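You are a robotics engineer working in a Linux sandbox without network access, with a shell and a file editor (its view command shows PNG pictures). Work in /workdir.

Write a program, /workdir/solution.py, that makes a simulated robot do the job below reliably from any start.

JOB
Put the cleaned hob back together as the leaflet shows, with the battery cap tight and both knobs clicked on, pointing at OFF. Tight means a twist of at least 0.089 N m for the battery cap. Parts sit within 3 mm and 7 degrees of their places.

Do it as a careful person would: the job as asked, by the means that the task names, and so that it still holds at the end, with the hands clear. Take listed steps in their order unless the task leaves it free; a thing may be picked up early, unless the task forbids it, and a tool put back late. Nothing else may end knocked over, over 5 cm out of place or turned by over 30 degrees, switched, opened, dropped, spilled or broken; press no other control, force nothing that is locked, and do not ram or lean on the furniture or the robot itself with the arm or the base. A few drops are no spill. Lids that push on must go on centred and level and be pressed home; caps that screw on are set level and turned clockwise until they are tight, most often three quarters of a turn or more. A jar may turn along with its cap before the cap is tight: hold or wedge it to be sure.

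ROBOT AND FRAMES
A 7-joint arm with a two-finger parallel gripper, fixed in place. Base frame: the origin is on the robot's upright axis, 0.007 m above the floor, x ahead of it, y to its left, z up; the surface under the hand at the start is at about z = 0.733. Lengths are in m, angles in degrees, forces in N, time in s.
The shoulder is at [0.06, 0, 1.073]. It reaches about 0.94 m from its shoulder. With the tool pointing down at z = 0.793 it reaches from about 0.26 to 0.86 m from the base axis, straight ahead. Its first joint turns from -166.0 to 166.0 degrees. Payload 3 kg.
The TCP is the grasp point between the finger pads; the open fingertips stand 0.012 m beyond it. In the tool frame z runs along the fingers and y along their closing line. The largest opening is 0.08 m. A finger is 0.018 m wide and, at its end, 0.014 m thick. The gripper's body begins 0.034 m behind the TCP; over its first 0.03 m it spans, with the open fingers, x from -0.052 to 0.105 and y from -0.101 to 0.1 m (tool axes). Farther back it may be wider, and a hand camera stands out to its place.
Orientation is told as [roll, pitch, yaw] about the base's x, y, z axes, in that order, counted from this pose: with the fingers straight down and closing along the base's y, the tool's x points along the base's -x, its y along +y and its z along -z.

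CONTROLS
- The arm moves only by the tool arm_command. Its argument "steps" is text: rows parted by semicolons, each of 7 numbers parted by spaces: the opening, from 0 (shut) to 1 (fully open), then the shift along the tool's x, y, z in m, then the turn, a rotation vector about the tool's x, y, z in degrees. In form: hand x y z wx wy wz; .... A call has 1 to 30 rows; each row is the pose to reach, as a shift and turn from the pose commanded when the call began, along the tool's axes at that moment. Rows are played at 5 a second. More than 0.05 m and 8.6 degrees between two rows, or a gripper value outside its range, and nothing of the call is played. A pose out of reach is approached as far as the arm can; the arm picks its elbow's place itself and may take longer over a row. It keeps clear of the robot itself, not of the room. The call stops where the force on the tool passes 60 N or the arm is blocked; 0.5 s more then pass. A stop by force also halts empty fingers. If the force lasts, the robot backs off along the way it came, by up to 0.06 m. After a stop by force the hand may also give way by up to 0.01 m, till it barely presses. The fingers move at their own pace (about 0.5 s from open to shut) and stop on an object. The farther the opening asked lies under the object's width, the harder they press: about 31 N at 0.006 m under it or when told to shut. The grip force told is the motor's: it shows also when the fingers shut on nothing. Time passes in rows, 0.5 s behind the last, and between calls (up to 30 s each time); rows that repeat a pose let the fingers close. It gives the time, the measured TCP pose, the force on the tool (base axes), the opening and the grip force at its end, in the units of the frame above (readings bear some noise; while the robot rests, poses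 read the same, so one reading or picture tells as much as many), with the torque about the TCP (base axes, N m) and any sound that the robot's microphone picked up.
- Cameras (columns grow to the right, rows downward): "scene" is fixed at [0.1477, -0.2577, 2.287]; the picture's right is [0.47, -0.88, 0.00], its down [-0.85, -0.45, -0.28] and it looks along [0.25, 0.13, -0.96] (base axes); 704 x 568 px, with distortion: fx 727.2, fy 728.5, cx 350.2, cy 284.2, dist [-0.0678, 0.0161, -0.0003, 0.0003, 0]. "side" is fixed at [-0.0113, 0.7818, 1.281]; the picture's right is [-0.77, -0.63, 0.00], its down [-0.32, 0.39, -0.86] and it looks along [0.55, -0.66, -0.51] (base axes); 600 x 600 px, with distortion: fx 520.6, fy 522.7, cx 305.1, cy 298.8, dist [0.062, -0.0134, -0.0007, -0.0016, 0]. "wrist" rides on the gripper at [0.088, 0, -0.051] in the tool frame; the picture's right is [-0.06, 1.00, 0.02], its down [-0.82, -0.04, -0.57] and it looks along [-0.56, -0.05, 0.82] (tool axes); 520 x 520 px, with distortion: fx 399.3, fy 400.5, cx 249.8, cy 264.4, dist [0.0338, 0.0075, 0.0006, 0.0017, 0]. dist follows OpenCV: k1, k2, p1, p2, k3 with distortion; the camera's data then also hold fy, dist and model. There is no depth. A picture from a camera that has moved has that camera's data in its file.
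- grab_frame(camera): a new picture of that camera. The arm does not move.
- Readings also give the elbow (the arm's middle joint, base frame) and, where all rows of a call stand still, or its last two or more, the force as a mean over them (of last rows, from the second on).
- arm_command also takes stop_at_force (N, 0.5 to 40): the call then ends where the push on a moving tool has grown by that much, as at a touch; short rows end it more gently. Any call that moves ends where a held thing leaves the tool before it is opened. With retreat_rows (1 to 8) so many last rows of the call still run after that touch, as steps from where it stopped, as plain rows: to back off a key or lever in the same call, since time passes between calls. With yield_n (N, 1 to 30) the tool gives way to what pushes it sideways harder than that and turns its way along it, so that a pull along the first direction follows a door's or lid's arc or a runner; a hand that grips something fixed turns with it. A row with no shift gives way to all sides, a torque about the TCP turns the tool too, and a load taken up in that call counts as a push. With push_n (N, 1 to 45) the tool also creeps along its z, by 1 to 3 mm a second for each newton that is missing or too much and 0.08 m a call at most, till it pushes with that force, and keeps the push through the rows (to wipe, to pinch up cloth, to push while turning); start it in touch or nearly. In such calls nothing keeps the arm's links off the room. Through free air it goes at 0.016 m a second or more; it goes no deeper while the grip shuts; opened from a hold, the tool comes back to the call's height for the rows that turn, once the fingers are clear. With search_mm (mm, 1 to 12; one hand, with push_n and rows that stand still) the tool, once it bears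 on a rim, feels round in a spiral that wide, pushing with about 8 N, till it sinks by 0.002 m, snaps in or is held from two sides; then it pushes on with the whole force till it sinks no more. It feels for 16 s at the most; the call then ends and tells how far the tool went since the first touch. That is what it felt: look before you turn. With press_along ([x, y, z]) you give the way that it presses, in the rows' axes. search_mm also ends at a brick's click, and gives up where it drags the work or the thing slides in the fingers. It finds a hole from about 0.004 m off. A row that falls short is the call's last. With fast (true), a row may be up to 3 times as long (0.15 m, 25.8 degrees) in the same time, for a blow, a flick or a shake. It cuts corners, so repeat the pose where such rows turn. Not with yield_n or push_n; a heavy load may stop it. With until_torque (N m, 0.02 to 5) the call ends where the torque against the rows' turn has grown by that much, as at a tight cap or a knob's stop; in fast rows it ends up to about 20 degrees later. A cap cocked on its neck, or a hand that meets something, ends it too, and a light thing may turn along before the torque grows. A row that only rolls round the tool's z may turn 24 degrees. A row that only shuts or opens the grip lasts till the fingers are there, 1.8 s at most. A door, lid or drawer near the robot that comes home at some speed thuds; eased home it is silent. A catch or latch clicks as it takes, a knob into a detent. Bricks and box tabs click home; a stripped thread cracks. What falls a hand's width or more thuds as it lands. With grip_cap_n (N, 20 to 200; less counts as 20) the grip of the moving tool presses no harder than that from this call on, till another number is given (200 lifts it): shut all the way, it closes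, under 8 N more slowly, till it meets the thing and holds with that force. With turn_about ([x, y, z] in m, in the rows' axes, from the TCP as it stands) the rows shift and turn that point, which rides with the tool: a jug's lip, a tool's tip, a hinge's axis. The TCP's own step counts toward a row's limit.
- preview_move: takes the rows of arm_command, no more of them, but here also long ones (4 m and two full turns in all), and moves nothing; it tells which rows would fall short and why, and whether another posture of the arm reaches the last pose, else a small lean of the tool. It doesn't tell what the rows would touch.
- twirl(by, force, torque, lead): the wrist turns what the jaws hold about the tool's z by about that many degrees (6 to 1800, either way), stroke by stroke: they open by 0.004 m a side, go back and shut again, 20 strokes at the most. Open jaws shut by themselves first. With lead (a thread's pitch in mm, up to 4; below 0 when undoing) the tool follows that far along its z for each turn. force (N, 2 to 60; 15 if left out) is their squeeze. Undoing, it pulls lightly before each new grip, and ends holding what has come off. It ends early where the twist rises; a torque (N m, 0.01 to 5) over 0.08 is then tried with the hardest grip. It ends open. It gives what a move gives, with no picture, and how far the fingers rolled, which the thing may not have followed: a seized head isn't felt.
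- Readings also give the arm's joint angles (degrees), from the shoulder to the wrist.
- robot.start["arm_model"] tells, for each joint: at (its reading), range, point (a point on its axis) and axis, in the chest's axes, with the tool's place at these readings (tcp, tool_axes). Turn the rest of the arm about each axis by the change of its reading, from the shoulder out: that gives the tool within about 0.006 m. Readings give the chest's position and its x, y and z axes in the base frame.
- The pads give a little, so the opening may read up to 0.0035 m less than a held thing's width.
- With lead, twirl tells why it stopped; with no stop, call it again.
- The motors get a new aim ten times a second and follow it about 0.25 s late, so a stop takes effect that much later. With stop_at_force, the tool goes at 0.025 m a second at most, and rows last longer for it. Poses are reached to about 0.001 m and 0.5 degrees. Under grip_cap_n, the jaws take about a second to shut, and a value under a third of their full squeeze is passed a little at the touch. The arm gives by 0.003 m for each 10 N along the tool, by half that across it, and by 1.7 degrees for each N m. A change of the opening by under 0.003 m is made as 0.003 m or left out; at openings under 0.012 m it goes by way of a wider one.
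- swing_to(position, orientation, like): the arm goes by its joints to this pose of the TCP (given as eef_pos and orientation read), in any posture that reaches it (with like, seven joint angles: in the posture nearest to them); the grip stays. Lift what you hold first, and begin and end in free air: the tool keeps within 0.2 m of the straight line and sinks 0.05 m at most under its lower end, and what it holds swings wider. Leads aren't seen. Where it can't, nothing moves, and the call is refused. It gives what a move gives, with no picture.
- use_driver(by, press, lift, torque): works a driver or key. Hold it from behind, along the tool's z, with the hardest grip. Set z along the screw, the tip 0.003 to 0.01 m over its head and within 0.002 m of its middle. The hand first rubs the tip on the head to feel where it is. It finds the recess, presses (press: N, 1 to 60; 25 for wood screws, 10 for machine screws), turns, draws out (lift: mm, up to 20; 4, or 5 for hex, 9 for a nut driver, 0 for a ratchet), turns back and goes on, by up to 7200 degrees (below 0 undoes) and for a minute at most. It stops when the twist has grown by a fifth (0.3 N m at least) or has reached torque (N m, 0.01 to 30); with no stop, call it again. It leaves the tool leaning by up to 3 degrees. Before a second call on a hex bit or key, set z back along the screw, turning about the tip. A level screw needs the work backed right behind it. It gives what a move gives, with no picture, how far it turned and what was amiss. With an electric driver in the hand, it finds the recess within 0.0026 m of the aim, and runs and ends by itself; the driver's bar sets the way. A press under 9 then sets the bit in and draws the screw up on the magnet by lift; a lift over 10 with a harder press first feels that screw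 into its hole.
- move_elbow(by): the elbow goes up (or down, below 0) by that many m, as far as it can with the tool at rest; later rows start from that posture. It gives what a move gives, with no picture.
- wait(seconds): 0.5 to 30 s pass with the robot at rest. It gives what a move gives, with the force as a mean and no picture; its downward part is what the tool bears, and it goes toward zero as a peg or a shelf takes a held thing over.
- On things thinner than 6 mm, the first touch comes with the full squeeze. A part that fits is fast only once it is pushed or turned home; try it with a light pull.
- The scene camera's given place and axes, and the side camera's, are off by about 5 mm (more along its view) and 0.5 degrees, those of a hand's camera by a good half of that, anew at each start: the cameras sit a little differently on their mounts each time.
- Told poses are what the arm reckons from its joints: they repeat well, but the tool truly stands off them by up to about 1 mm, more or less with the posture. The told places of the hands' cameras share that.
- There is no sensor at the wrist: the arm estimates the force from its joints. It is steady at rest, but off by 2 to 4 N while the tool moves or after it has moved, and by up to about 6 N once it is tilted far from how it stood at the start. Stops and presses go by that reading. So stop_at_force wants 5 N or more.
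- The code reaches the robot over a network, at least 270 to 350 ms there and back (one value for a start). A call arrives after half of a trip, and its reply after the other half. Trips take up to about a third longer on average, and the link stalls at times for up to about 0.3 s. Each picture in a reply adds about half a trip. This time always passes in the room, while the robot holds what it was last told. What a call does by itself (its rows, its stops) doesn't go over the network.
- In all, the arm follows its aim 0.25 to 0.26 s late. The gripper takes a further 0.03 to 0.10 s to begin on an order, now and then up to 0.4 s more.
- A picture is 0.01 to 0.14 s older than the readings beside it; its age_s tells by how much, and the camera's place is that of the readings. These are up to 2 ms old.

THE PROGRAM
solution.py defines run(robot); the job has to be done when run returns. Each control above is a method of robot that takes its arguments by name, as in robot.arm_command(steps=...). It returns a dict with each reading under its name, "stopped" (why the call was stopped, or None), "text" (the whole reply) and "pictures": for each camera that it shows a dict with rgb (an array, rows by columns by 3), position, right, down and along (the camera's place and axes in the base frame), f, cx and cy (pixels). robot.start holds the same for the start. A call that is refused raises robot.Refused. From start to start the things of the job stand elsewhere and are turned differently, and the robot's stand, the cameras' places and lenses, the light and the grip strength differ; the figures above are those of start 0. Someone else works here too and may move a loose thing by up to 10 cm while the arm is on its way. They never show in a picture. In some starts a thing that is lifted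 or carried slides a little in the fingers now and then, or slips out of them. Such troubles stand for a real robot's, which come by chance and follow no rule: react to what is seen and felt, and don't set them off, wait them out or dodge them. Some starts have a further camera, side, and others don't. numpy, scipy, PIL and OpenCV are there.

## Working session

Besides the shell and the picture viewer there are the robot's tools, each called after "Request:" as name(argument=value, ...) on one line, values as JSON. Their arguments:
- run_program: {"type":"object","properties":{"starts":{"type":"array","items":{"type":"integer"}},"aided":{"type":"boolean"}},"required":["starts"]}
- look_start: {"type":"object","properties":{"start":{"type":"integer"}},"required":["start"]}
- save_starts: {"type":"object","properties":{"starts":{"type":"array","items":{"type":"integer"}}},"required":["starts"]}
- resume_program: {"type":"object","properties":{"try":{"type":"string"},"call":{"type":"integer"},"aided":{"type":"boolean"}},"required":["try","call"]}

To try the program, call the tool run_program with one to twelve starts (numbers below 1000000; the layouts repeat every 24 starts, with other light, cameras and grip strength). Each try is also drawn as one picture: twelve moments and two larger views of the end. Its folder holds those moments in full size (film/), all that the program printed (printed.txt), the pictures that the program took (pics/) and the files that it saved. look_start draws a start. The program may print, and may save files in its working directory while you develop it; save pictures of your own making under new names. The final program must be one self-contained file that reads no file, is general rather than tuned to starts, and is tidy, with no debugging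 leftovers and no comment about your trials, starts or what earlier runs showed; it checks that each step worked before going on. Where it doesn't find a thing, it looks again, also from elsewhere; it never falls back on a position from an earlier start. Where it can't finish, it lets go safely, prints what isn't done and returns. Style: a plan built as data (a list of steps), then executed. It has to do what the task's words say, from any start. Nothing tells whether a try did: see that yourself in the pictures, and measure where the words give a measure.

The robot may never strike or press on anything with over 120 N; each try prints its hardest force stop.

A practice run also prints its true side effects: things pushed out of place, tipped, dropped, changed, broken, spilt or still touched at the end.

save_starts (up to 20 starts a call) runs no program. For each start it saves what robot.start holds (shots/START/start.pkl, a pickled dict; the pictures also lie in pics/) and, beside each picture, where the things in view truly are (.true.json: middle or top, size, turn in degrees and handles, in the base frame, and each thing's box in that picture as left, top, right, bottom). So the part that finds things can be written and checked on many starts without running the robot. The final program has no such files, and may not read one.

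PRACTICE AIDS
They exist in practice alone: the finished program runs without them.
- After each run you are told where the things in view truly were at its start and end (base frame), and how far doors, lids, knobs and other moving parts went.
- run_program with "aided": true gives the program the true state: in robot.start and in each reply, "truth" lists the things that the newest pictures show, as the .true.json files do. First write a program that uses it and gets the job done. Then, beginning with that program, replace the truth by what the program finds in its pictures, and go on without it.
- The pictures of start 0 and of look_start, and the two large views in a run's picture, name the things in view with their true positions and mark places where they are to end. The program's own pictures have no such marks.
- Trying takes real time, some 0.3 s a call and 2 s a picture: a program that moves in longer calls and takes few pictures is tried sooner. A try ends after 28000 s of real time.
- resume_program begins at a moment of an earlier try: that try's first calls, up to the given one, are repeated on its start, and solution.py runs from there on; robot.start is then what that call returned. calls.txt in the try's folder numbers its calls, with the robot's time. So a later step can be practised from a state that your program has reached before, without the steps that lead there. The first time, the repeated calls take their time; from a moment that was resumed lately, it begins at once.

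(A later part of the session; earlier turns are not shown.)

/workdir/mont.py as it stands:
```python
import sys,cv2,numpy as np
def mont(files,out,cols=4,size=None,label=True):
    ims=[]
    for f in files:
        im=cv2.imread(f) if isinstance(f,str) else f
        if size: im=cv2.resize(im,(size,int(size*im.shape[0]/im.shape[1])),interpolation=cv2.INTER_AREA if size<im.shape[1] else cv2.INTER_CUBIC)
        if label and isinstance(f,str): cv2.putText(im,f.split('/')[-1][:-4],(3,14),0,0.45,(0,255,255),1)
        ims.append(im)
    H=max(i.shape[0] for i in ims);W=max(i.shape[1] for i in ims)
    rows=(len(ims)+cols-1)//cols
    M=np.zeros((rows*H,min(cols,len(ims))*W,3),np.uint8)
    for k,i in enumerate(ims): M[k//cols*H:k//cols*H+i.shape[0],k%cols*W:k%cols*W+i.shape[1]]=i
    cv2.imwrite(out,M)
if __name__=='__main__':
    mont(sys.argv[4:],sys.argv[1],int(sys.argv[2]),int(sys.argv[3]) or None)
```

Request:
run_program(starts=[2400,2401,2402,2403,2404,2405,2406,2407,2408,2409,2410,2411])

```text
start 2400: the program ran to its end; ended at 1244 s after 550 calls; force stops 1, the hardest at 71 N; side effects: none; picture: runs/046_start2400/film.png
truly, at the start (base frame, m): demonstration hob middle [0.466, -0.042, 0.779], turned -80.0 degrees; wide-holed drip bowl middle [0.595, 0.273, 0.74], turned -55.0 degrees; large burner head middle [0.803, 0.366, 0.742], turned 24.0 degrees; large flame ring middle [0.594, 0.41, 0.739], turned 96.0 degrees; large burner cap middle [0.667, -0.604, 0.74], turned 71.0 degrees; pan support middle [0.364, 0.266, 0.761], turned -87.0 degrees; narrow-holed drip bowl middle [0.594, -0.41, 0.74], turned -70.0 degrees; small burner head middle [0.758, -0.34, 0.742], turned 58.0 degrees; small flame ring middle [0.708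, 0.136, 0.739], turned 131.0 degrees; small burner cap middle [0.761, -0.406, 0.74], turned -43.0 degrees; pan support middle [0.392, -0.379, 0.761], turned -87.0 degrees; spark battery middle [0.375, -0.53, 0.757], turned 95.0 degrees; gas knob middle [0.308, 0.47, 0.746], turned -35.0 degrees; gas knob middle [0.495, 0.45, 0.746], turned -23.0 degrees; battery cap middle [0.489, -0.537, 0.745], turned 7.0 degrees
truly, at the end (base frame, m): demonstration hob middle [0.466, -0.042, 0.779], turned -80.0 degrees; wide-holed drip bowl middle [0.487, 0.062, 0.806], turned -78.0 degrees; large burner head middle [0.485, 0.061, 0.814], turned -80.0 degrees; large flame ring middle [0.486, 0.061, 0.824], turned 31.0 degrees; large burner cap middle [0.486, 0.061, 0.831], turned 6.0 degrees; pan support middle [0.486, 0.061, 0.827], turned -80.0 degrees; narrow-holed drip bowl middle [0.521, -0.133, 0.806], turned -51.0 degrees; small burner head middle [0.52, -0.133, 0.814], turned -80.0 degrees; small flame ring middle [0.521, -0.133, 0.824], turned 96.0 degrees; small burner cap middle [0.522, -0.132, 0.831], turned -19.0 degrees; pan support middle [0.52, -0.133, 0.827], turned -80.0 degrees; spark battery middle [0.366, -0.061, 0.795], turned 152.0 degrees; gas knob middle [0.348, 0.037, 0.813], turned -79.0 degrees; gas knob middle [0.383, -0.158, 0.813], turned -82.0 degrees; battery cap middle [0.366, -0.06, 0.812], turned 79.0 degrees
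Setback: the small burner head is no longer where it was.
The hob is back together.

start 2401: the program ran to its end; ended at 1596 s after 691 calls; force stops 0; side effects: none; picture: runs/046_start2401/film.png
truly, at the start (base frame, m): demonstration hob middle [0.436, 0.126, 0.793], turned -88.0 degrees; wide-holed drip bowl middle [0.552, 0.489, 0.751], turned -78.0 degrees; large burner head middle [0.736, 0.436, 0.753], turned 34.0 degrees; large flame ring middle [0.746, -0.208, 0.75], turned -12.0 degrees; large burner cap middle [0.73, -0.342, 0.751], turned -66.0 degrees; pan support middle [0.342, 0.459, 0.774], turned -84.0 degrees; narrow-holed drip bowl middle [0.615, -0.2, 0.751], turned -81.0 degrees; small burner head middle [0.483, 0.598, 0.753], turned 172.0 degrees; small flame ring middle [0.626, -0.37, 0.75], turned 128.0 degrees; small burner cap middle [0.697, 0.579, 0.751], turned 97.0 degrees; pan support middle [0.387, -0.246, 0.774], turned -81.0 degrees; spark battery middle [0.48, -0.389, 0.769], turned 16.0 degrees; gas knob middle [0.364, 0.633, 0.757], turned 97.0 degrees; gas knob middle [0.829, -0.237, 0.757], turned -129.0 degrees; battery cap middle [0.597, 0.673, 0.756], turned -137.0 degrees
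truly, at the end (base frame, m): demonstration hob middle [0.436, 0.126, 0.793], turned -88.0 degrees; wide-holed drip bowl middle [0.473, 0.235, 0.822], turned 5.0 degrees; large burner head middle [0.473, 0.235, 0.831], turned -88.0 degrees; large flame ring middle [0.473, 0.236, 0.841], turned 98.0 degrees; large burner cap middle [0.473, 0.235, 0.849], turned 1.0 degrees; pan support middle [0.472, 0.235, 0.845], turned -88.0 degrees; narrow-holed drip bowl middle [0.481, 0.022, 0.822], turned -54.0 degrees; small burner head middle [0.481, 0.021, 0.831], turned -87.0 degrees; small flame ring middle [0.482, 0.021, 0.841], turned 161.0 degrees; small burner cap middle [0.481, 0.021, 0.849], turned -66.0 degrees; pan support middle [0.481, 0.021, 0.845], turned 2.0 degrees; spark battery middle [0.326, 0.121, 0.81], turned 77.0 degrees; gas knob middle [0.321, 0.229, 0.83], turned -91.0 degrees; gas knob middle [0.33, 0.015, 0.83], turned -87.0 degrees; battery cap middle [0.326, 0.122, 0.829], turned -177.0 degrees
Setback: the arm stopped: stopped in row 3: the held thing left the tool; the commanded pose is now the measured one.
Setback: the small burner head doesn't sit right.
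Setback: the arm stopped: stopped in row 5: the held thing left the tool; the commanded pose is now the measured one.
Setback: the arm stopped: stopped in row 11: the held thing left the tool; the commanded pose is now the measured one.
The hob is back together.

start 2402: the program ran to its end; ended at 1544 s after 675 calls; force stops 0; side effects: none; picture: runs/046_start2402/film.png
truly, at the start (base frame, m): demonstration hob middle [0.547, 0.02, 0.787], turned -1.0 degrees; wide-holed drip bowl middle [0.6, -0.365, 0.747], turned -103.0 degrees; large burner head middle [0.724, 0.571, 0.749], turned -2.0 degrees; large flame ring middle [0.837, -0.392, 0.746], turned 161.0 degrees; large burner cap middle [0.723, -0.197, 0.747], turned 96.0 degrees; pan support middle [0.386, 0.347, 0.768], turned -110.0 degrees; narrow-holed drip bowl middle [0.577, 0.25, 0.747], turned -61.0 degrees; small burner head middle [0.623, 0.449, 0.749], turned -70.0 degrees; small flame ring middle [0.722, 0.361, 0.746], turned 3.0 degrees; small burner cap middle [0.524, 0.567, 0.747], turned -81.0 degrees; pan support middle [0.428, -0.38, 0.768], turned 84.0 degrees; spark battery middle [0.411, -0.539, 0.764], turned 145.0 degrees; gas knob middle [0.529, 0.448, 0.753], turned 89.0 degrees; gas knob middle [0.541, -0.559, 0.753], turned 125.0 degrees; battery cap middle [0.683, -0.534, 0.752], turned 142.0 degrees
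truly, at the end (base frame, m): demonstration hob middle [0.547, 0.02, 0.787], turned -1.0 degrees; wide-holed drip bowl middle [0.445, 0.058, 0.814], turned -33.0 degrees; large burner head middle [0.446, 0.058, 0.822], turned 0.0 degrees; large flame ring middle [0.447, 0.059, 0.833], turned 103.0 degrees; large burner cap middle [0.447, 0.058, 0.84], turned 80.0 degrees; pan support middle [0.446, 0.059, 0.836], turned -90.0 degrees; narrow-holed drip bowl middle [0.648, 0.057, 0.814], turned -136.0 degrees; small burner head middle [0.649, 0.056, 0.822], turned -1.0 degrees; small flame ring middle [0.649, 0.056, 0.833], turned 2.0 degrees; small burner cap middle [0.649, 0.057, 0.84], turned -126.0 degrees; pan support middle [0.647, 0.057, 0.836], turned 179.0 degrees; spark battery middle [0.545, -0.085, 0.803], turned -171.0 degrees; gas knob middle [0.647, -0.086, 0.822], turned 1.0 degrees; gas knob middle [0.444, -0.084, 0.822], turned 2.0 degrees; battery cap middle [0.546, -0.085, 0.821], turned 23.0 degrees; hob leaflet middle [0.924, 0.008, 0.864], turned -87.0 degrees
Setback: the wide-holed drip bowl doesn't sit right.
Setback: the wide-holed drip bowl doesn't sit right.
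Setback: the large burner head doesn't go into its seat.
The hob is back together.

start 2403: the program ran to its end; ended at 1261 s after 559 calls; force stops 0; side effects: none; picture: runs/046_start2403/film.png
truly, at the start (base frame, m): demonstration hob middle [0.415, 0.095, 0.794], turned -85.0 degrees; wide-holed drip bowl middle [0.62, -0.273, 0.756], turned -78.0 degrees; large burner head middle [0.567, 0.534, 0.758], turned -55.0 degrees; large flame ring middle [0.557, -0.383, 0.755], turned 108.0 degrees; large burner cap middle [0.743, 0.427, 0.756], turned -148.0 degrees; pan support middle [0.37, 0.416, 0.777], turned -95.0 degrees; narrow-holed drip bowl middle [0.588, 0.406, 0.756], turned 63.0 degrees; small burner head middle [0.432, 0.586, 0.758], turned -78.0 degrees; small flame ring middle [0.666, 0.238, 0.755], turned -75.0 degrees; small burner cap middle [0.757, -0.338, 0.756], turned -15.0 degrees; pan support middle [0.397, -0.29, 0.777], turned -71.0 degrees; spark battery middle [0.422, -0.437, 0.773], turned -95.0 degrees; gas knob middle [0.672, -0.09, 0.761], turned 146.0 degrees; gas knob middle [0.244, 0.509, 0.761], turned 53.0 degrees; battery cap middle [0.624, -0.509, 0.76], turned -17.0 degrees
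truly, at the end (base frame, m): demonstration hob middle [0.415, 0.095, 0.794], turned -85.0 degrees; wide-holed drip bowl middle [0.444, 0.195, 0.821], turned -31.0 degrees; large burner head middle [0.442, 0.196, 0.829], turned -85.0 degrees; large flame ring middle [0.443, 0.196, 0.838], turned 128.0 degrees; large burner cap middle [0.444, 0.196, 0.845], turned -83.0 degrees; pan support middle [0.443, 0.196, 0.842], turned -85.0 degrees; narrow-holed drip bowl middle [0.461, 0.0, 0.821], turned 25.0 degrees; small burner head middle [0.46, 0.002, 0.829], turned -85.0 degrees; small flame ring middle [0.461, 0.002, 0.838], turned -100.0 degrees; small burner cap middle [0.461, 0.002, 0.845], turned 5.0 degrees; pan support middle [0.46, 0.002, 0.842], turned -85.0 degrees; spark battery middle [0.315, 0.086, 0.81], turned -29.0 degrees; gas knob middle [0.323, -0.011, 0.828], turned -84.0 degrees; gas knob middle [0.306, 0.183, 0.828], turned -87.0 degrees; battery cap middle [0.315, 0.086, 0.827], turned -133.0 degrees
The hob is back together.

start 2404: the program ran to its end; ended at 1269 s after 563 calls; force stops 0; side effects: none; picture: runs/046_start2404/film.png
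truly, at the start (base frame, m): demonstration hob middle [0.45, 0.089, 0.776], turned -88.0 degrees; wide-holed drip bowl middle [0.581, 0.46, 0.738], turned 78.0 degrees; large burner head middle [0.63, 0.629, 0.74], turned 9.0 degrees; large flame ring middle [0.741, 0.403, 0.737], turned 109.0 degrees; large burner cap middle [0.639, -0.061, 0.738], turned 68.0 degrees; pan support middle [0.385, 0.422, 0.759], turned -106.0 degrees; narrow-holed drip bowl middle [0.736, -0.226, 0.738], turned -96.0 degrees; small burner head middle [0.709, 0.583, 0.74], turned 122.0 degrees; small flame ring middle [0.65, 0.118, 0.737], turned -169.0 degrees; small burner cap middle [0.62, -0.32, 0.738], turned 168.0 degrees; pan support middle [0.441, -0.333, 0.759], turned -159.0 degrees; spark battery middle [0.482, -0.448, 0.755], turned 34.0 degrees; gas knob middle [0.376, 0.607, 0.743], turned -72.0 degrees; gas knob middle [0.675, -0.415, 0.743], turned 76.0 degrees; battery cap middle [0.488, 0.584, 0.742], turned 27.0 degrees
truly, at the end (base frame, m): demonstration hob middle [0.449, 0.088, 0.776], turned -88.0 degrees; wide-holed drip bowl middle [0.482, 0.188, 0.803], turned 68.0 degrees; large burner head middle [0.482, 0.188, 0.811], turned -87.0 degrees; large flame ring middle [0.483, 0.188, 0.821], turned 61.0 degrees; large burner cap middle [0.483, 0.188, 0.828], turned 115.0 degrees; pan support middle [0.483, 0.188, 0.824], turned -87.0 degrees; narrow-holed drip bowl middle [0.491, -0.009, 0.803], turned -88.0 degrees; small burner head middle [0.491, -0.009, 0.811], turned -87.0 degrees; small flame ring middle [0.491, -0.009, 0.821], turned 44.0 degrees; small burner cap middle [0.492, -0.009, 0.828], turned -160.0 degrees; pan support middle [0.491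, -0.009, 0.824], turned -178.0 degrees; spark battery middle [0.348, 0.084, 0.792], turned 127.0 degrees; gas knob middle [0.344, 0.183, 0.811], turned -90.0 degrees; gas knob middle [0.352, -0.014, 0.811], turned -88.0 degrees; battery cap middle [0.348, 0.084, 0.81], turned 64.0 degrees
Setback: the narrow-holed drip bowl doesn't sit right.
The hob is back together.

start 2405: the program ran to its end; ended at 1576 s after 710 calls; force stops 0; side effects: none; picture: runs/046_start2405/film.png
truly, at the start (base frame, m): demonstration hob middle [0.485, 0.046, 0.792], turned -90.0 degrees; wide-holed drip bowl middle [0.612, 0.382, 0.753], turned -101.0 degrees; large burner head middle [0.723, 0.545, 0.755], turned -40.0 degrees; large flame ring middle [0.719, 0.216, 0.752], turned -24.0 degrees; large burner cap middle [0.688, 0.11, 0.753], turned 140.0 degrees; pan support middle [0.42, 0.434, 0.774], turned -96.0 degrees; narrow-holed drip bowl middle [0.542, -0.375, 0.753], turned -95.0 degrees; small burner head middle [0.773, 0.335, 0.755], turned -113.0 degrees; small flame ring middle [0.708, -0.164, 0.752], turned 117.0 degrees; small burner cap middle [0.65, -0.431, 0.753], turned -150.0 degrees; pan support middle [0.348, -0.294, 0.774], turned -96.0 degrees; spark battery middle [0.478, -0.46, 0.77], turned 117.0 degrees; gas knob middle [0.56, -0.532, 0.759], turned -172.0 degrees; gas knob middle [0.546, 0.577, 0.759], turned -24.0 degrees; battery cap middle [0.375, 0.587, 0.758], turned -29.0 degrees
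truly, at the end (base frame, m): demonstration hob middle [0.484, 0.046, 0.792], turned -90.0 degrees; wide-holed drip bowl middle [0.521, 0.146, 0.819], turned -149.0 degrees; large burner head middle [0.521, 0.146, 0.827], turned -90.0 degrees; large flame ring middle [0.522, 0.147, 0.837], turned 175.0 degrees; large burner cap middle [0.521, 0.147, 0.844], turned 50.0 degrees; pan support middle [0.522, 0.146, 0.841], turned -90.0 degrees; narrow-holed drip bowl middle [0.523, -0.054, 0.819], turned -45.0 degrees; small burner head middle [0.522, -0.053, 0.827], turned -90.0 degrees; small flame ring middle [0.522, -0.053, 0.837], turned 133.0 degrees; small burner cap middle [0.522, -0.053, 0.844], turned -118.0 degrees; pan support middle [0.522, -0.053, 0.841], turned -90.0 degrees; spark battery middle [0.382, 0.045, 0.808], turned 179.0 degrees; gas knob middle [0.382, -0.054, 0.827], turned -93.0 degrees; gas knob middle [0.382, 0.145, 0.827], turned -92.0 degrees; battery cap middle [0.382, 0.046, 0.826], turned 121.0 degrees
Setback: the arm stopped: stopped in row 3: the held thing left the tool; the commanded pose is now the measured one.
Setback: the arm stopped: stopped in row 15: the held thing left the tool; the commanded pose is now the measured one.
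Setback: the arm stopped: stopped in row 1: the held thing left the tool; the commanded pose is now the measured one.
Setback: the arm stopped: stopped in row 4: the held thing left the tool; the commanded pose is now the measured one.
Setback: the knob doesn't go into its seat.
The hob is back together.

start 2406: the program ran to its end; ended at 1271 s after 557 calls; force stops 0; side effects: none; picture: runs/046_start2406/film.png
truly, at the start (base frame, m): demonstration hob middle [0.407, 0.091, 0.782], turned -84.0 degrees; wide-holed drip bowl middle [0.586, -0.24, 0.742], turned -75.0 degrees; large burner head middle [0.654, 0.571, 0.745], turned 116.0 degrees; large flame ring middle [0.646, -0.375, 0.741], turned 112.0 degrees; large burner cap middle [0.8, 0.43, 0.743], turned -102.0 degrees; pan support middle [0.365, 0.457, 0.764], turned -88.0 degrees; narrow-holed drip bowl middle [0.551, 0.465, 0.742], turned -93.0 degrees; small burner head middle [0.762, -0.264, 0.745], turned -174.0 degrees; small flame ring middle [0.648, -0.016, 0.741], turned 165.0 degrees; small burner cap middle [0.722, 0.539, 0.743], turned -25.0 degrees; pan support middle [0.413, -0.263, 0.764], turned 180.0 degrees; spark battery middle [0.424, -0.441, 0.76], turned -28.0 degrees; gas knob middle [0.439, 0.601, 0.748], turned 141.0 degrees; gas knob middle [0.514, -0.378, 0.748], turned 74.0 degrees; battery cap middle [0.503, 0.642, 0.747], turned 50.0 degrees
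truly, at the end (base frame, m): demonstration hob middle [0.407, 0.09, 0.782], turned -84.0 degrees; wide-holed drip bowl middle [0.435, 0.195, 0.81], turned -23.0 degrees; large burner head middle [0.433, 0.196, 0.818], turned -84.0 degrees; large flame ring middle [0.434, 0.196, 0.828], turned 119.0 degrees; large burner cap middle [0.434, 0.196, 0.836], turned 159.0 degrees; pan support middle [0.435, 0.195, 0.832], turned -84.0 degrees; narrow-holed drip bowl middle [0.457, -0.007, 0.81], turned -149.0 degrees; small burner head middle [0.457, -0.007, 0.818], turned -84.0 degrees; small flame ring middle [0.457, -0.007, 0.828], turned 52.0 degrees; small burner cap middle [0.458, -0.007, 0.836], turned 162.0 degrees; pan support middle [0.456, -0.008, 0.832], turned -174.0 degrees; spark battery middle [0.303, 0.078, 0.798], turned 7.0 degrees; gas knob middle [0.291, 0.18, 0.818], turned -86.0 degrees; gas knob middle [0.314, -0.022, 0.818], turned -82.0 degrees; battery cap middle [0.302, 0.079, 0.817], turned -118.0 degrees
Setback: the knob doesn't sit right.
The hob is back together.

start 2407: the program ran to its end; ended at 1402 s after 591 calls; force stops 0; side effects: none; picture: runs/046_start2407/film.png
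truly, at the start (base frame, m): demonstration hob middle [0.431, 0.036, 0.784], turned -89.0 degrees; wide-holed drip bowl middle [0.637, 0.346, 0.746], turned -173.0 degrees; large burner head middle [0.65, 0.116, 0.748], turned 93.0 degrees; large flame ring middle [0.625, 0.478, 0.745], turned -158.0 degrees; large burner cap middle [0.717, -0.153, 0.746], turned -84.0 degrees; pan support middle [0.35, 0.384, 0.767], turned -84.0 degrees; narrow-holed drip bowl middle [0.659, -0.35, 0.746], turned -97.0 degrees; small burner head middle [0.706, -0.498, 0.748], turned 42.0 degrees; small flame ring middle [0.463, 0.499, 0.745], turned 33.0 degrees; small burner cap middle [0.787, 0.386, 0.746], turned 100.0 degrees; pan support middle [0.429, -0.298, 0.767], turned -85.0 degrees; spark battery middle [0.445, -0.525, 0.762], turned -155.0 degrees; gas knob middle [0.358, 0.522, 0.751], turned -109.0 degrees; gas knob middle [0.529, -0.477, 0.751], turned 135.0 degrees; battery cap middle [0.859, -0.34, 0.75], turned -115.0 degrees
truly, at the end (base frame, m): demonstration hob middle [0.431, 0.036, 0.784], turned -89.0 degrees; wide-holed drip bowl middle [0.466, 0.134, 0.811], turned 153.0 degrees; large burner head middle [0.467, 0.135, 0.819], turned -89.0 degrees; large flame ring middle [0.466, 0.135, 0.829], turned 143.0 degrees; large burner cap middle [0.466, 0.136, 0.836], turned -54.0 degrees; pan support middle [0.466, 0.135, 0.832], turned -89.0 degrees; narrow-holed drip bowl middle [0.47, -0.062, 0.811], turned -90.0 degrees; small burner head middle [0.469, -0.06, 0.819], turned -89.0 degrees; small flame ring middle [0.469, -0.06, 0.829], turned -25.0 degrees; small burner cap middle [0.47, -0.06, 0.836], turned -81.0 degrees; pan support middle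 [0.469, -0.062, 0.832], turned -89.0 degrees; spark battery middle [0.329, 0.035, 0.8], turned -140.0 degrees; gas knob middle [0.328, 0.133, 0.818], turned -93.0 degrees; gas knob middle [0.331, -0.063, 0.818], turned -87.0 degrees; battery cap middle [0.33, 0.035, 0.818], turned 90.0 degrees
Setback: the arm stopped: stopped in row 9: the held thing left the tool; the commanded pose is now the measured one.
Setback: the arm stopped: stopped in row 15: the held thing left the tool; the commanded pose is now the measured one.
The hob is back together.

start 2408: the program ran to its end; ended at 1552 s after 662 calls; force stops 0; side effects: none; picture: runs/046_start2408/film.png
truly, at the start (base frame, m): demonstration hob middle [0.45, -0.033, 0.778], turned -101.0 degrees; wide-holed drip bowl middle [0.636, 0.307, 0.738], turned 156.0 degrees; large burner head middle [0.655, 0.002, 0.74], turned 27.0 degrees; large flame ring middle [0.86, 0.225, 0.737], turned 65.0 degrees; large burner cap middle [0.698, -0.164, 0.738], turned -88.0 degrees; pan support middle [0.425, 0.33, 0.76], turned 86.0 degrees; narrow-holed drip bowl middle [0.669, -0.486, 0.738], turned -88.0 degrees; small burner head middle [0.683, -0.339, 0.74], turned -180.0 degrees; small flame ring middle [0.697, 0.414, 0.737], turned 96.0 degrees; small burner cap middle [0.594, -0.639, 0.738], turned -78.0 degrees; pan support middle [0.355, -0.394, 0.76], turned -96.0 degrees; spark battery middle [0.292, -0.576, 0.756], turned -28.0 degrees; gas knob middle [0.362, -0.546, 0.744], turned 93.0 degrees; gas knob middle [0.618, 0.502, 0.744], turned -85.0 degrees; battery cap middle [0.493, 0.514, 0.743], turned -68.0 degrees
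truly, at the end (base frame, m): demonstration hob middle [0.449, -0.032, 0.778], turned -101.0 degrees; wide-holed drip bowl middle [0.507, 0.061, 0.806], turned 123.0 degrees; large burner head middle [0.506, 0.061, 0.814], turned -101.0 degrees; large flame ring middle [0.507, 0.061, 0.824], turned 66.0 degrees; large burner cap middle [0.507, 0.06, 0.832], turned -54.0 degrees; pan support middle [0.507, 0.061, 0.828], turned 79.0 degrees; narrow-holed drip bowl middle [0.468, -0.14, 0.806], turned -68.0 degrees; small burner head middle [0.468, -0.14, 0.814], turned -100.0 degrees; small flame ring middle [0.469, -0.141, 0.824], turned 25.0 degrees; small burner cap middle [0.469, -0.142, 0.832], turned -97.0 degrees; pan support middle [0.468, -0.14, 0.828], turned -101.0 degrees; spark battery middle [0.345, -0.013, 0.794], turned 35.0 degrees; gas knob middle [0.326, -0.113, 0.814], turned -99.0 degrees; gas knob middle [0.365, 0.088, 0.814], turned -104.0 degrees; battery cap middle [0.345, -0.013, 0.813], turned -70.0 degrees
Setback: the arm stopped: stopped in row 17: the held thing left the tool; the commanded pose is now the measured one.
Setback: the arm stopped: stopped in row 22: the held thing left the tool; the commanded pose is now the measured one.
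Setback: the arm stopped: stopped in row 17: the held thing left the tool; the commanded pose is now the measured one.
The hob is back together.

start 2409: the program ran to its end; ended at 1379 s after 585 calls; force stops 0; side effects: none; picture: runs/046_start2409/film.png
truly, at the start (base frame, m): demonstration hob middle [0.421, -0.035, 0.792], turned -104.0 degrees; wide-holed drip bowl middle [0.594, 0.326, 0.751], turned -173.0 degrees; large burner head middle [0.64, -0.229, 0.753], turned -25.0 degrees; large flame ring middle [0.725, 0.38, 0.75], turned -154.0 degrees; large burner cap middle [0.712, -0.457, 0.751], turned -66.0 degrees; pan support middle [0.375, 0.316, 0.773], turned -97.0 degrees; narrow-holed drip bowl middle [0.551, -0.409, 0.751], turned -79.0 degrees; small burner head middle [0.724, -0.366, 0.753], turned -172.0 degrees; small flame ring middle [0.586, 0.547, 0.75], turned 120.0 degrees; small burner cap middle [0.769, 0.257, 0.751], turned 67.0 degrees; pan support middle [0.338, -0.362, 0.773], turned -101.0 degrees; spark battery middle [0.296, -0.486, 0.769], turned -132.0 degrees; gas knob middle [0.543, -0.542, 0.757], turned 179.0 degrees; gas knob middle [0.478, 0.473, 0.757], turned -177.0 degrees; battery cap middle [0.383, 0.491, 0.756], turned -61.0 degrees
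truly, at the end (base frame, m): demonstration hob middle [0.421, -0.035, 0.792], turned -104.0 degrees; wide-holed drip bowl middle [0.485, 0.056, 0.82], turned 148.0 degrees; large burner head middle [0.485, 0.057, 0.829], turned -104.0 degrees; large flame ring middle [0.486, 0.057, 0.839], turned 147.0 degrees; large burner cap middle [0.486, 0.056, 0.846], turned -20.0 degrees; pan support middle [0.485, 0.056, 0.842], turned -104.0 degrees; narrow-holed drip bowl middle [0.434, -0.147, 0.82], turned -82.0 degrees; small burner head middle [0.434, -0.146, 0.829], turned -104.0 degrees; small flame ring middle [0.435, -0.146, 0.839], turned 46.0 degrees; small burner cap middle [0.435, -0.145, 0.846], turned 23.0 degrees; pan support middle [0.434, -0.146, 0.842], turned -104.0 degrees; spark battery middle [0.317, -0.009, 0.808], turned -44.0 degrees; gas knob middle [0.292, -0.109, 0.828], turned -103.0 degrees; gas knob middle [0.343, 0.093, 0.828], turned -107.0 degrees; battery cap middle [0.317, -0.008, 0.827], turned -74.0 degrees
Setback: the small burner head is no longer where it was.
The hob is back together.

start 2410: the program ran to its end; ended at 3862 s after 1529 calls; force stops 1, the hardest at 60 N; side effects: none; picture: runs/046_start2410/film.png
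truly, at the start (base frame, m): demonstration hob middle [0.467, -0.056, 0.792], turned -92.0 degrees; wide-holed drip bowl middle [0.638, 0.27, 0.75], turned -165.0 degrees; large burner head middle [0.643, -0.554, 0.753], turned -138.0 degrees; large flame ring middle [0.698, -0.283, 0.749], turned -170.0 degrees; large burner cap middle [0.727, 0.047, 0.751], turned -167.0 degrees; pan support middle [0.399, 0.28, 0.773], turned -93.0 degrees; narrow-holed drip bowl middle [0.612, -0.401, 0.75], turned -75.0 degrees; small burner head middle [0.615, 0.544, 0.753], turned -9.0 degrees; small flame ring middle [0.678, -0.124, 0.749], turned 120.0 degrees; small burner cap middle [0.831, -0.389, 0.751], turned 80.0 degrees; pan support middle [0.43, -0.405, 0.773], turned -95.0 degrees; spark battery middle [0.298, -0.419, 0.769], turned 61.0 degrees; gas knob middle [0.41, 0.507, 0.756], turned -109.0 degrees; gas knob middle [0.467, -0.63, 0.756], turned -143.0 degrees; battery cap middle [0.523, 0.365, 0.755], turned -72.0 degrees
truly, at the end (base frame, m): demonstration hob middle [0.466, -0.056, 0.792], turned -92.0 degrees; wide-holed drip bowl middle [0.511, 0.048, 0.82], turned 176.0 degrees; large burner head middle [0.51, 0.047, 0.829], turned -95.0 degrees; large flame ring middle [0.511, 0.047, 0.839], turned -172.0 degrees; large burner cap middle [0.511, 0.047, 0.847], turned -155.0 degrees; pan support middle [0.51, 0.048, 0.843], turned -92.0 degrees; narrow-holed drip bowl middle [0.504, -0.159, 0.825], turned 15.0 degrees; small burner head middle [0.502, -0.161, 0.829], turned -92.0 degrees; small flame ring middle [0.502, -0.16, 0.839], turned -115.0 degrees; small burner cap middle [0.502, -0.16, 0.847], turned -49.0 degrees; pan support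 middle [0.455, -0.323, 0.808], turned -123.0 degrees; spark battery middle [0.358, -0.052, 0.809], turned 102.0 degrees; gas knob middle [0.363, 0.053, 0.828], turned -95.0 degrees; gas knob middle [0.354, -0.156, 0.828], turned -93.0 degrees; battery cap middle [0.358, -0.052, 0.827], turned -150.0 degrees
Setback: the arm stopped: stopped in row 5: the held thing left the tool; the commanded pose is now the measured one.
Setback: the arm stopped: stopped in row 17: the held thing left the tool; the commanded pose is now the measured one.
Setback: the pan support doesn't go into its seat.
Setback: the pan support doesn't go into its seat.
Setback: the arm stopped: stopped in row 3: the held thing left the tool; the commanded pose is now the measured one.
Setback: the pan support doesn't go into its seat.
Setback: the pan support doesn't go into its seat.
Setback: the pan support doesn't go into its seat.
Setback: the hob has moved.
Setback: the pan support doesn't go into its seat.
Setback: the pan support doesn't go into its seat.
Setback: the pan support doesn't go into its seat.
Setback: the pan support doesn't go into its seat.
Setback: the hob has moved.
Setback: the fingers met something beside the pan support.
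Setback: the arm stopped: stopped in row 16: the force on the tool passed its limit at 60 N (the readings are from after the stop); the commanded pose is now the measured one.
Setback: the pan support doesn't go into its seat.
Setback: the pan support doesn't go into its seat.
Stopping: too many attempts to seat the pan support. Not done: seat the pan support, review the work.

start 2411: the program ran to its end; ended at 1418 s after 612 calls; force stops 0; side effects: none; picture: runs/046_start2411/film.png
truly, at the start (base frame, m): demonstration hob middle [0.438, 0.101, 0.798], turned -91.0 degrees; wide-holed drip bowl middle [0.667, -0.211, 0.757], turned -108.0 degrees; large burner head middle [0.692, -0.044, 0.759], turned -41.0 degrees; large flame ring middle [0.784, -0.2, 0.756], turned -115.0 degrees; large burner cap middle [0.638, 0.14, 0.757], turned -135.0 degrees; pan support middle [0.343, 0.452, 0.779], turned -85.0 degrees; narrow-holed drip bowl middle [0.587, 0.458, 0.757], turned -95.0 degrees; small burner head middle [0.725, -0.34, 0.759], turned -169.0 degrees; small flame ring middle [0.747, 0.423, 0.756], turned 99.0 degrees; small burner cap middle [0.403, 0.592, 0.757], turned 158.0 degrees; pan support middle [0.37, -0.332, 0.779], turned -170.0 degrees; spark battery middle [0.346, -0.479, 0.775], turned 10.0 degrees; gas knob middle [0.584, -0.477, 0.763], turned -154.0 degrees; gas knob middle [0.895, -0.146, 0.763], turned 126.0 degrees; battery cap middle [0.259, 0.585, 0.762], turned 105.0 degrees
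truly, at the end (base frame, m): demonstration hob middle [0.438, 0.101, 0.798], turned -91.0 degrees; wide-holed drip bowl middle [0.48, 0.206, 0.827], turned -48.0 degrees; large burner head middle [0.48, 0.205, 0.835], turned -91.0 degrees; large flame ring middle [0.481, 0.206, 0.846], turned -101.0 degrees; large burner cap middle [0.481, 0.206, 0.853], turned 118.0 degrees; pan support middle [0.481, 0.206, 0.849], turned -91.0 degrees; narrow-holed drip bowl middle [0.475, -0.005, 0.827], turned -146.0 degrees; small burner head middle [0.476, -0.005, 0.835], turned -91.0 degrees; small flame ring middle [0.477, -0.005, 0.846], turned 128.0 degrees; small burner cap middle [0.478, -0.005, 0.853], turned 96.0 degrees; pan support middle [0.476, -0.006, 0.849], turned -91.0 degrees; spark battery middle [0.33, 0.103, 0.815], turned 116.0 degrees; gas knob middle [0.327, -0.003, 0.835], turned -93.0 degrees; gas knob middle [0.332, 0.208, 0.835], turned -93.0 degrees; battery cap middle [0.33, 0.103, 0.834], turned 146.0 degrees
Setback: the arm stopped: stopped in row 4: the held thing left the tool; the commanded pose is now the measured one.
The hob is back together.
```

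View /workdir/runs/046_start2410/film.png

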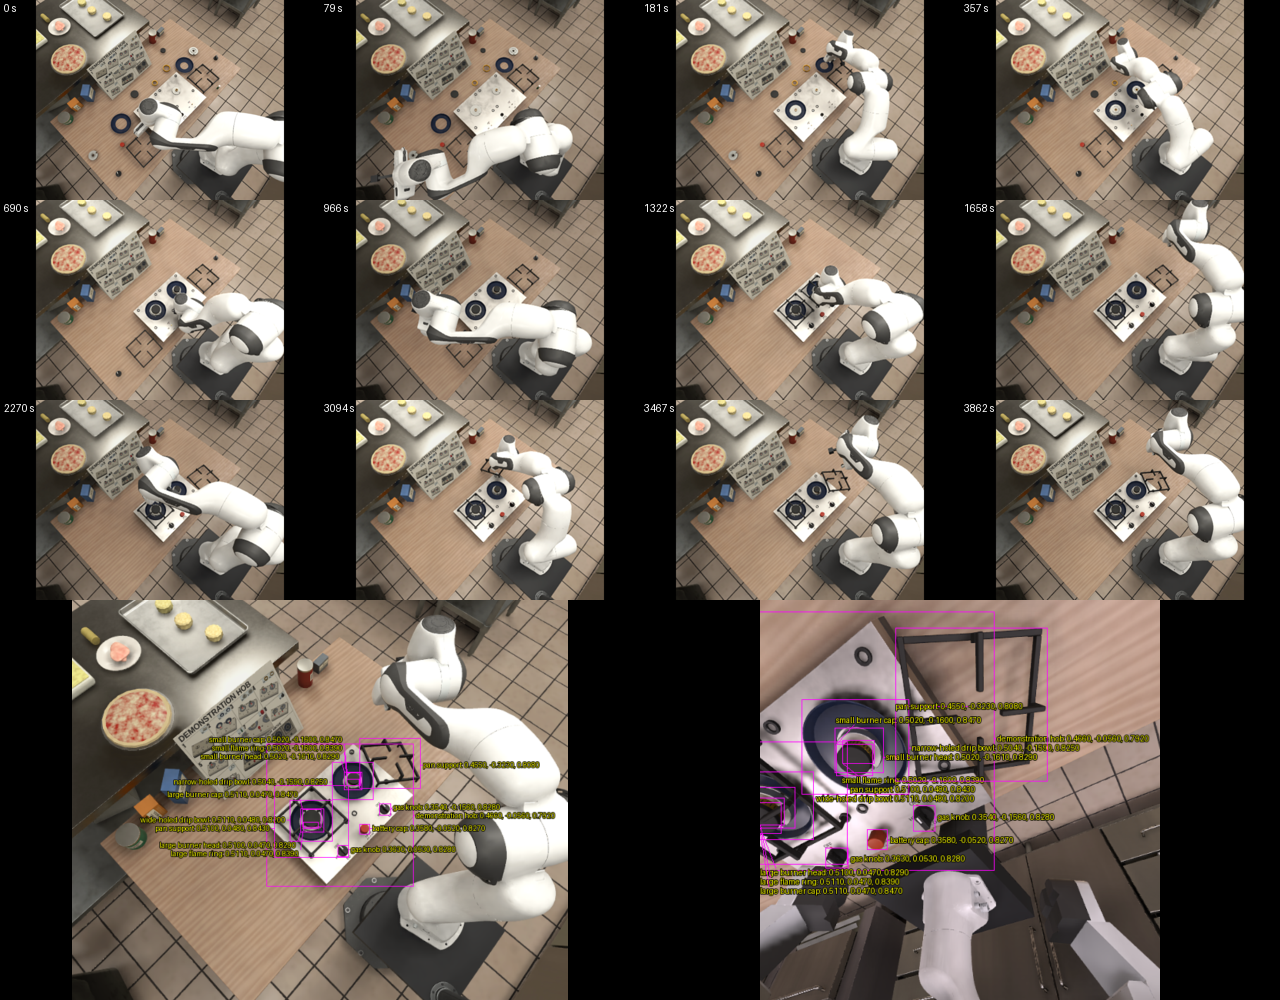

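```bash
cd /workdir; ls runs/046_start2410; ls runs/046_start2410/pics | wc -l; cat show.py; grep -c grab_frame runs/046_start2410/calls.txt; cat runs/046_start2410/printed.txt | head -5; grep -n wait runs/046_start2410/calls.txt | head -20
```

```text
calls.txt
film
film.png
pics
printed.txt
solution.py
762
import sys,glob,cv2,numpy as np
from mont import mont
d=glob.glob('/workdir/runs/'+sys.argv[1])[0]
n=[int(l.split()[0]) for l in open(d+'/calls.txt') if 'grab_frame' in l]
files=dict(zip(n,sorted(glob.glob(d+'/pics/*wrist.png'),key=lambda f:int(f.split('/')[-1].split('_')[0]))[1:]))
a=list(map(int,sys.argv[2:])); ims=[]
for k in files:
    if any(a[i]<=k<=a[i+1] for i in range(0,len(a),2)):
        im=cv2.imread(files[k]); cv2.putText(im,str(k),(5,30),0,1,(0,255,0),2); ims.append(im)
mont(ims,'/workdir/v/show.png',min(4,len(ims)),380 if len(ims)>2 else 520)
378
Setback: the arm stopped: stopped in row 5: the held thing left the tool; the commanded pose is now the measured one.
Setback: the arm stopped: stopped in row 17: the held thing left the tool; the commanded pose is now the measured one.
Setback: the pan support doesn't go into its seat.
Setback: the pan support doesn't go into its seat.
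Setback: the arm stopped: stopped in row 3: the held thing left the tool; the commanded pose is now the measured one.
189:189 409.6 s wait
396:396 920.3 s wait
599:599 1341.1 s wait
662:662 1501.6 s wait
693:693 1596.4 s wait
751:751 1743.0 s wait
814:814 1903.9 s wait
877:877 2059.9 s wait
925:925 2187.7 s wait
1012:1012 2396.1 s wait
1084:1084 2613.3 s wait
1149:1149 2780.7 s wait
1220:1220 2999.8 s wait
1254:1254 3109.2 s wait
1324:1324 3292.1 s wait
1442:1442 3610.1 s wait
1508:1508 3782.3 s wait
```

```bash
cd /workdir && sed -n 505,600p runs/046_start2410/calls.txt | awk '{printf "%s:%s:%s ", $1,$2,substr($4,1,4)}'; ls runs/046_start2410/pics | head -8; python3 show.py 046_start2410 510 580
```

```text
505:1149.7:grab 506:1154.1:arm_ 507:1154.4:grab 508:1159.1:arm_ 509:1159.4:grab 510:1164.0:arm_ 511:1164.3:grab 512:1169.6:arm_ 513:1173.7:swin 514:1176.4:arm_ 515:1176.7:grab 516:1179.4:arm_ 517:1182.4:arm_ 518:1182.7:grab 519:1184.9:arm_ 520:1188.2:arm_ 521:1189.6:arm_ 522:1191.0:arm_ 523:1197.0:arm_ 524:1199.0:arm_ 525:1199.3:grab 526:1202.1:arm_ 527:1204.3:arm_ 528:1205.9:arm_ 529:1206.2:grab 530:1209.1:arm_ 531:1211.7:arm_ 532:1213.3:arm_ 533:1213.7:grab 534:1216.6:arm_ 535:1219.0:arm_ 536:1220.6:arm_ 537:1221.0:grab 538:1223.8:arm_ 539:1226.7:arm_ 540:1228.3:arm_ 541:1228.6:grab 542:1231.5:arm_ 543:1234.4:arm_ 544:1236.0:arm_ 545:1236.3:grab 546:1239.1:arm_ 547:1242.7:arm_ 548:1244.1:arm_ 549:1246.0:arm_ 550:1247.2:arm_ 551:1248.8:arm_ 552:1249.1:grab 553:1253.3:arm_ 554:1253.6:grab 555:1257.1:arm_ 556:1260.7:swin 557:1263.5:arm_ 558:1263.8:grab 559:1266.2:arm_ 560:1269.2:arm_ 561:1269.6:grab 562:1271.7:arm_ 563:1275.1:arm_ 564:1276.6:arm_ 565:1278.3:arm_ 566:1283.5:arm_ 567:1283.8:grab 568:1286.7:arm_ 569:1289.4:arm_ 570:1291.0:arm_ 571:1291.3:grab 572:1294.2:arm_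 573:1295.9:arm_ 574:1297.5:arm_ 575:1297.9:grab 576:1300.8:arm_ 577:1302.8:arm_ 578:1304.5:arm_ 579:1304.8:grab 580:1307.7:arm_ 581:1309.8:arm_ 582:1311.5:arm_ 583:1311.8:grab 584:1314.7:arm_ 585:1317.2:arm_ 586:1318.8:arm_ 587:1319.1:grab 588:1322.0:arm_ 589:1324.0:arm_ 590:1325.6:arm_ 591:1326.0:grab 592:1328.8:arm_ 593:1330.7:arm_ 594:1332.3:arm_ 595:1332.7:grab 596:1335.5:arm_ 597:1337.7:arm_ 598:1339.3:arm_ 599:1341.1:wait 600:1345.9:arm_ 000_scene.json
000_scene.png
000_side.json
000_side.png
000_wrist.json
000_wrist.png
001_wrist.json
001_wrist.png
```

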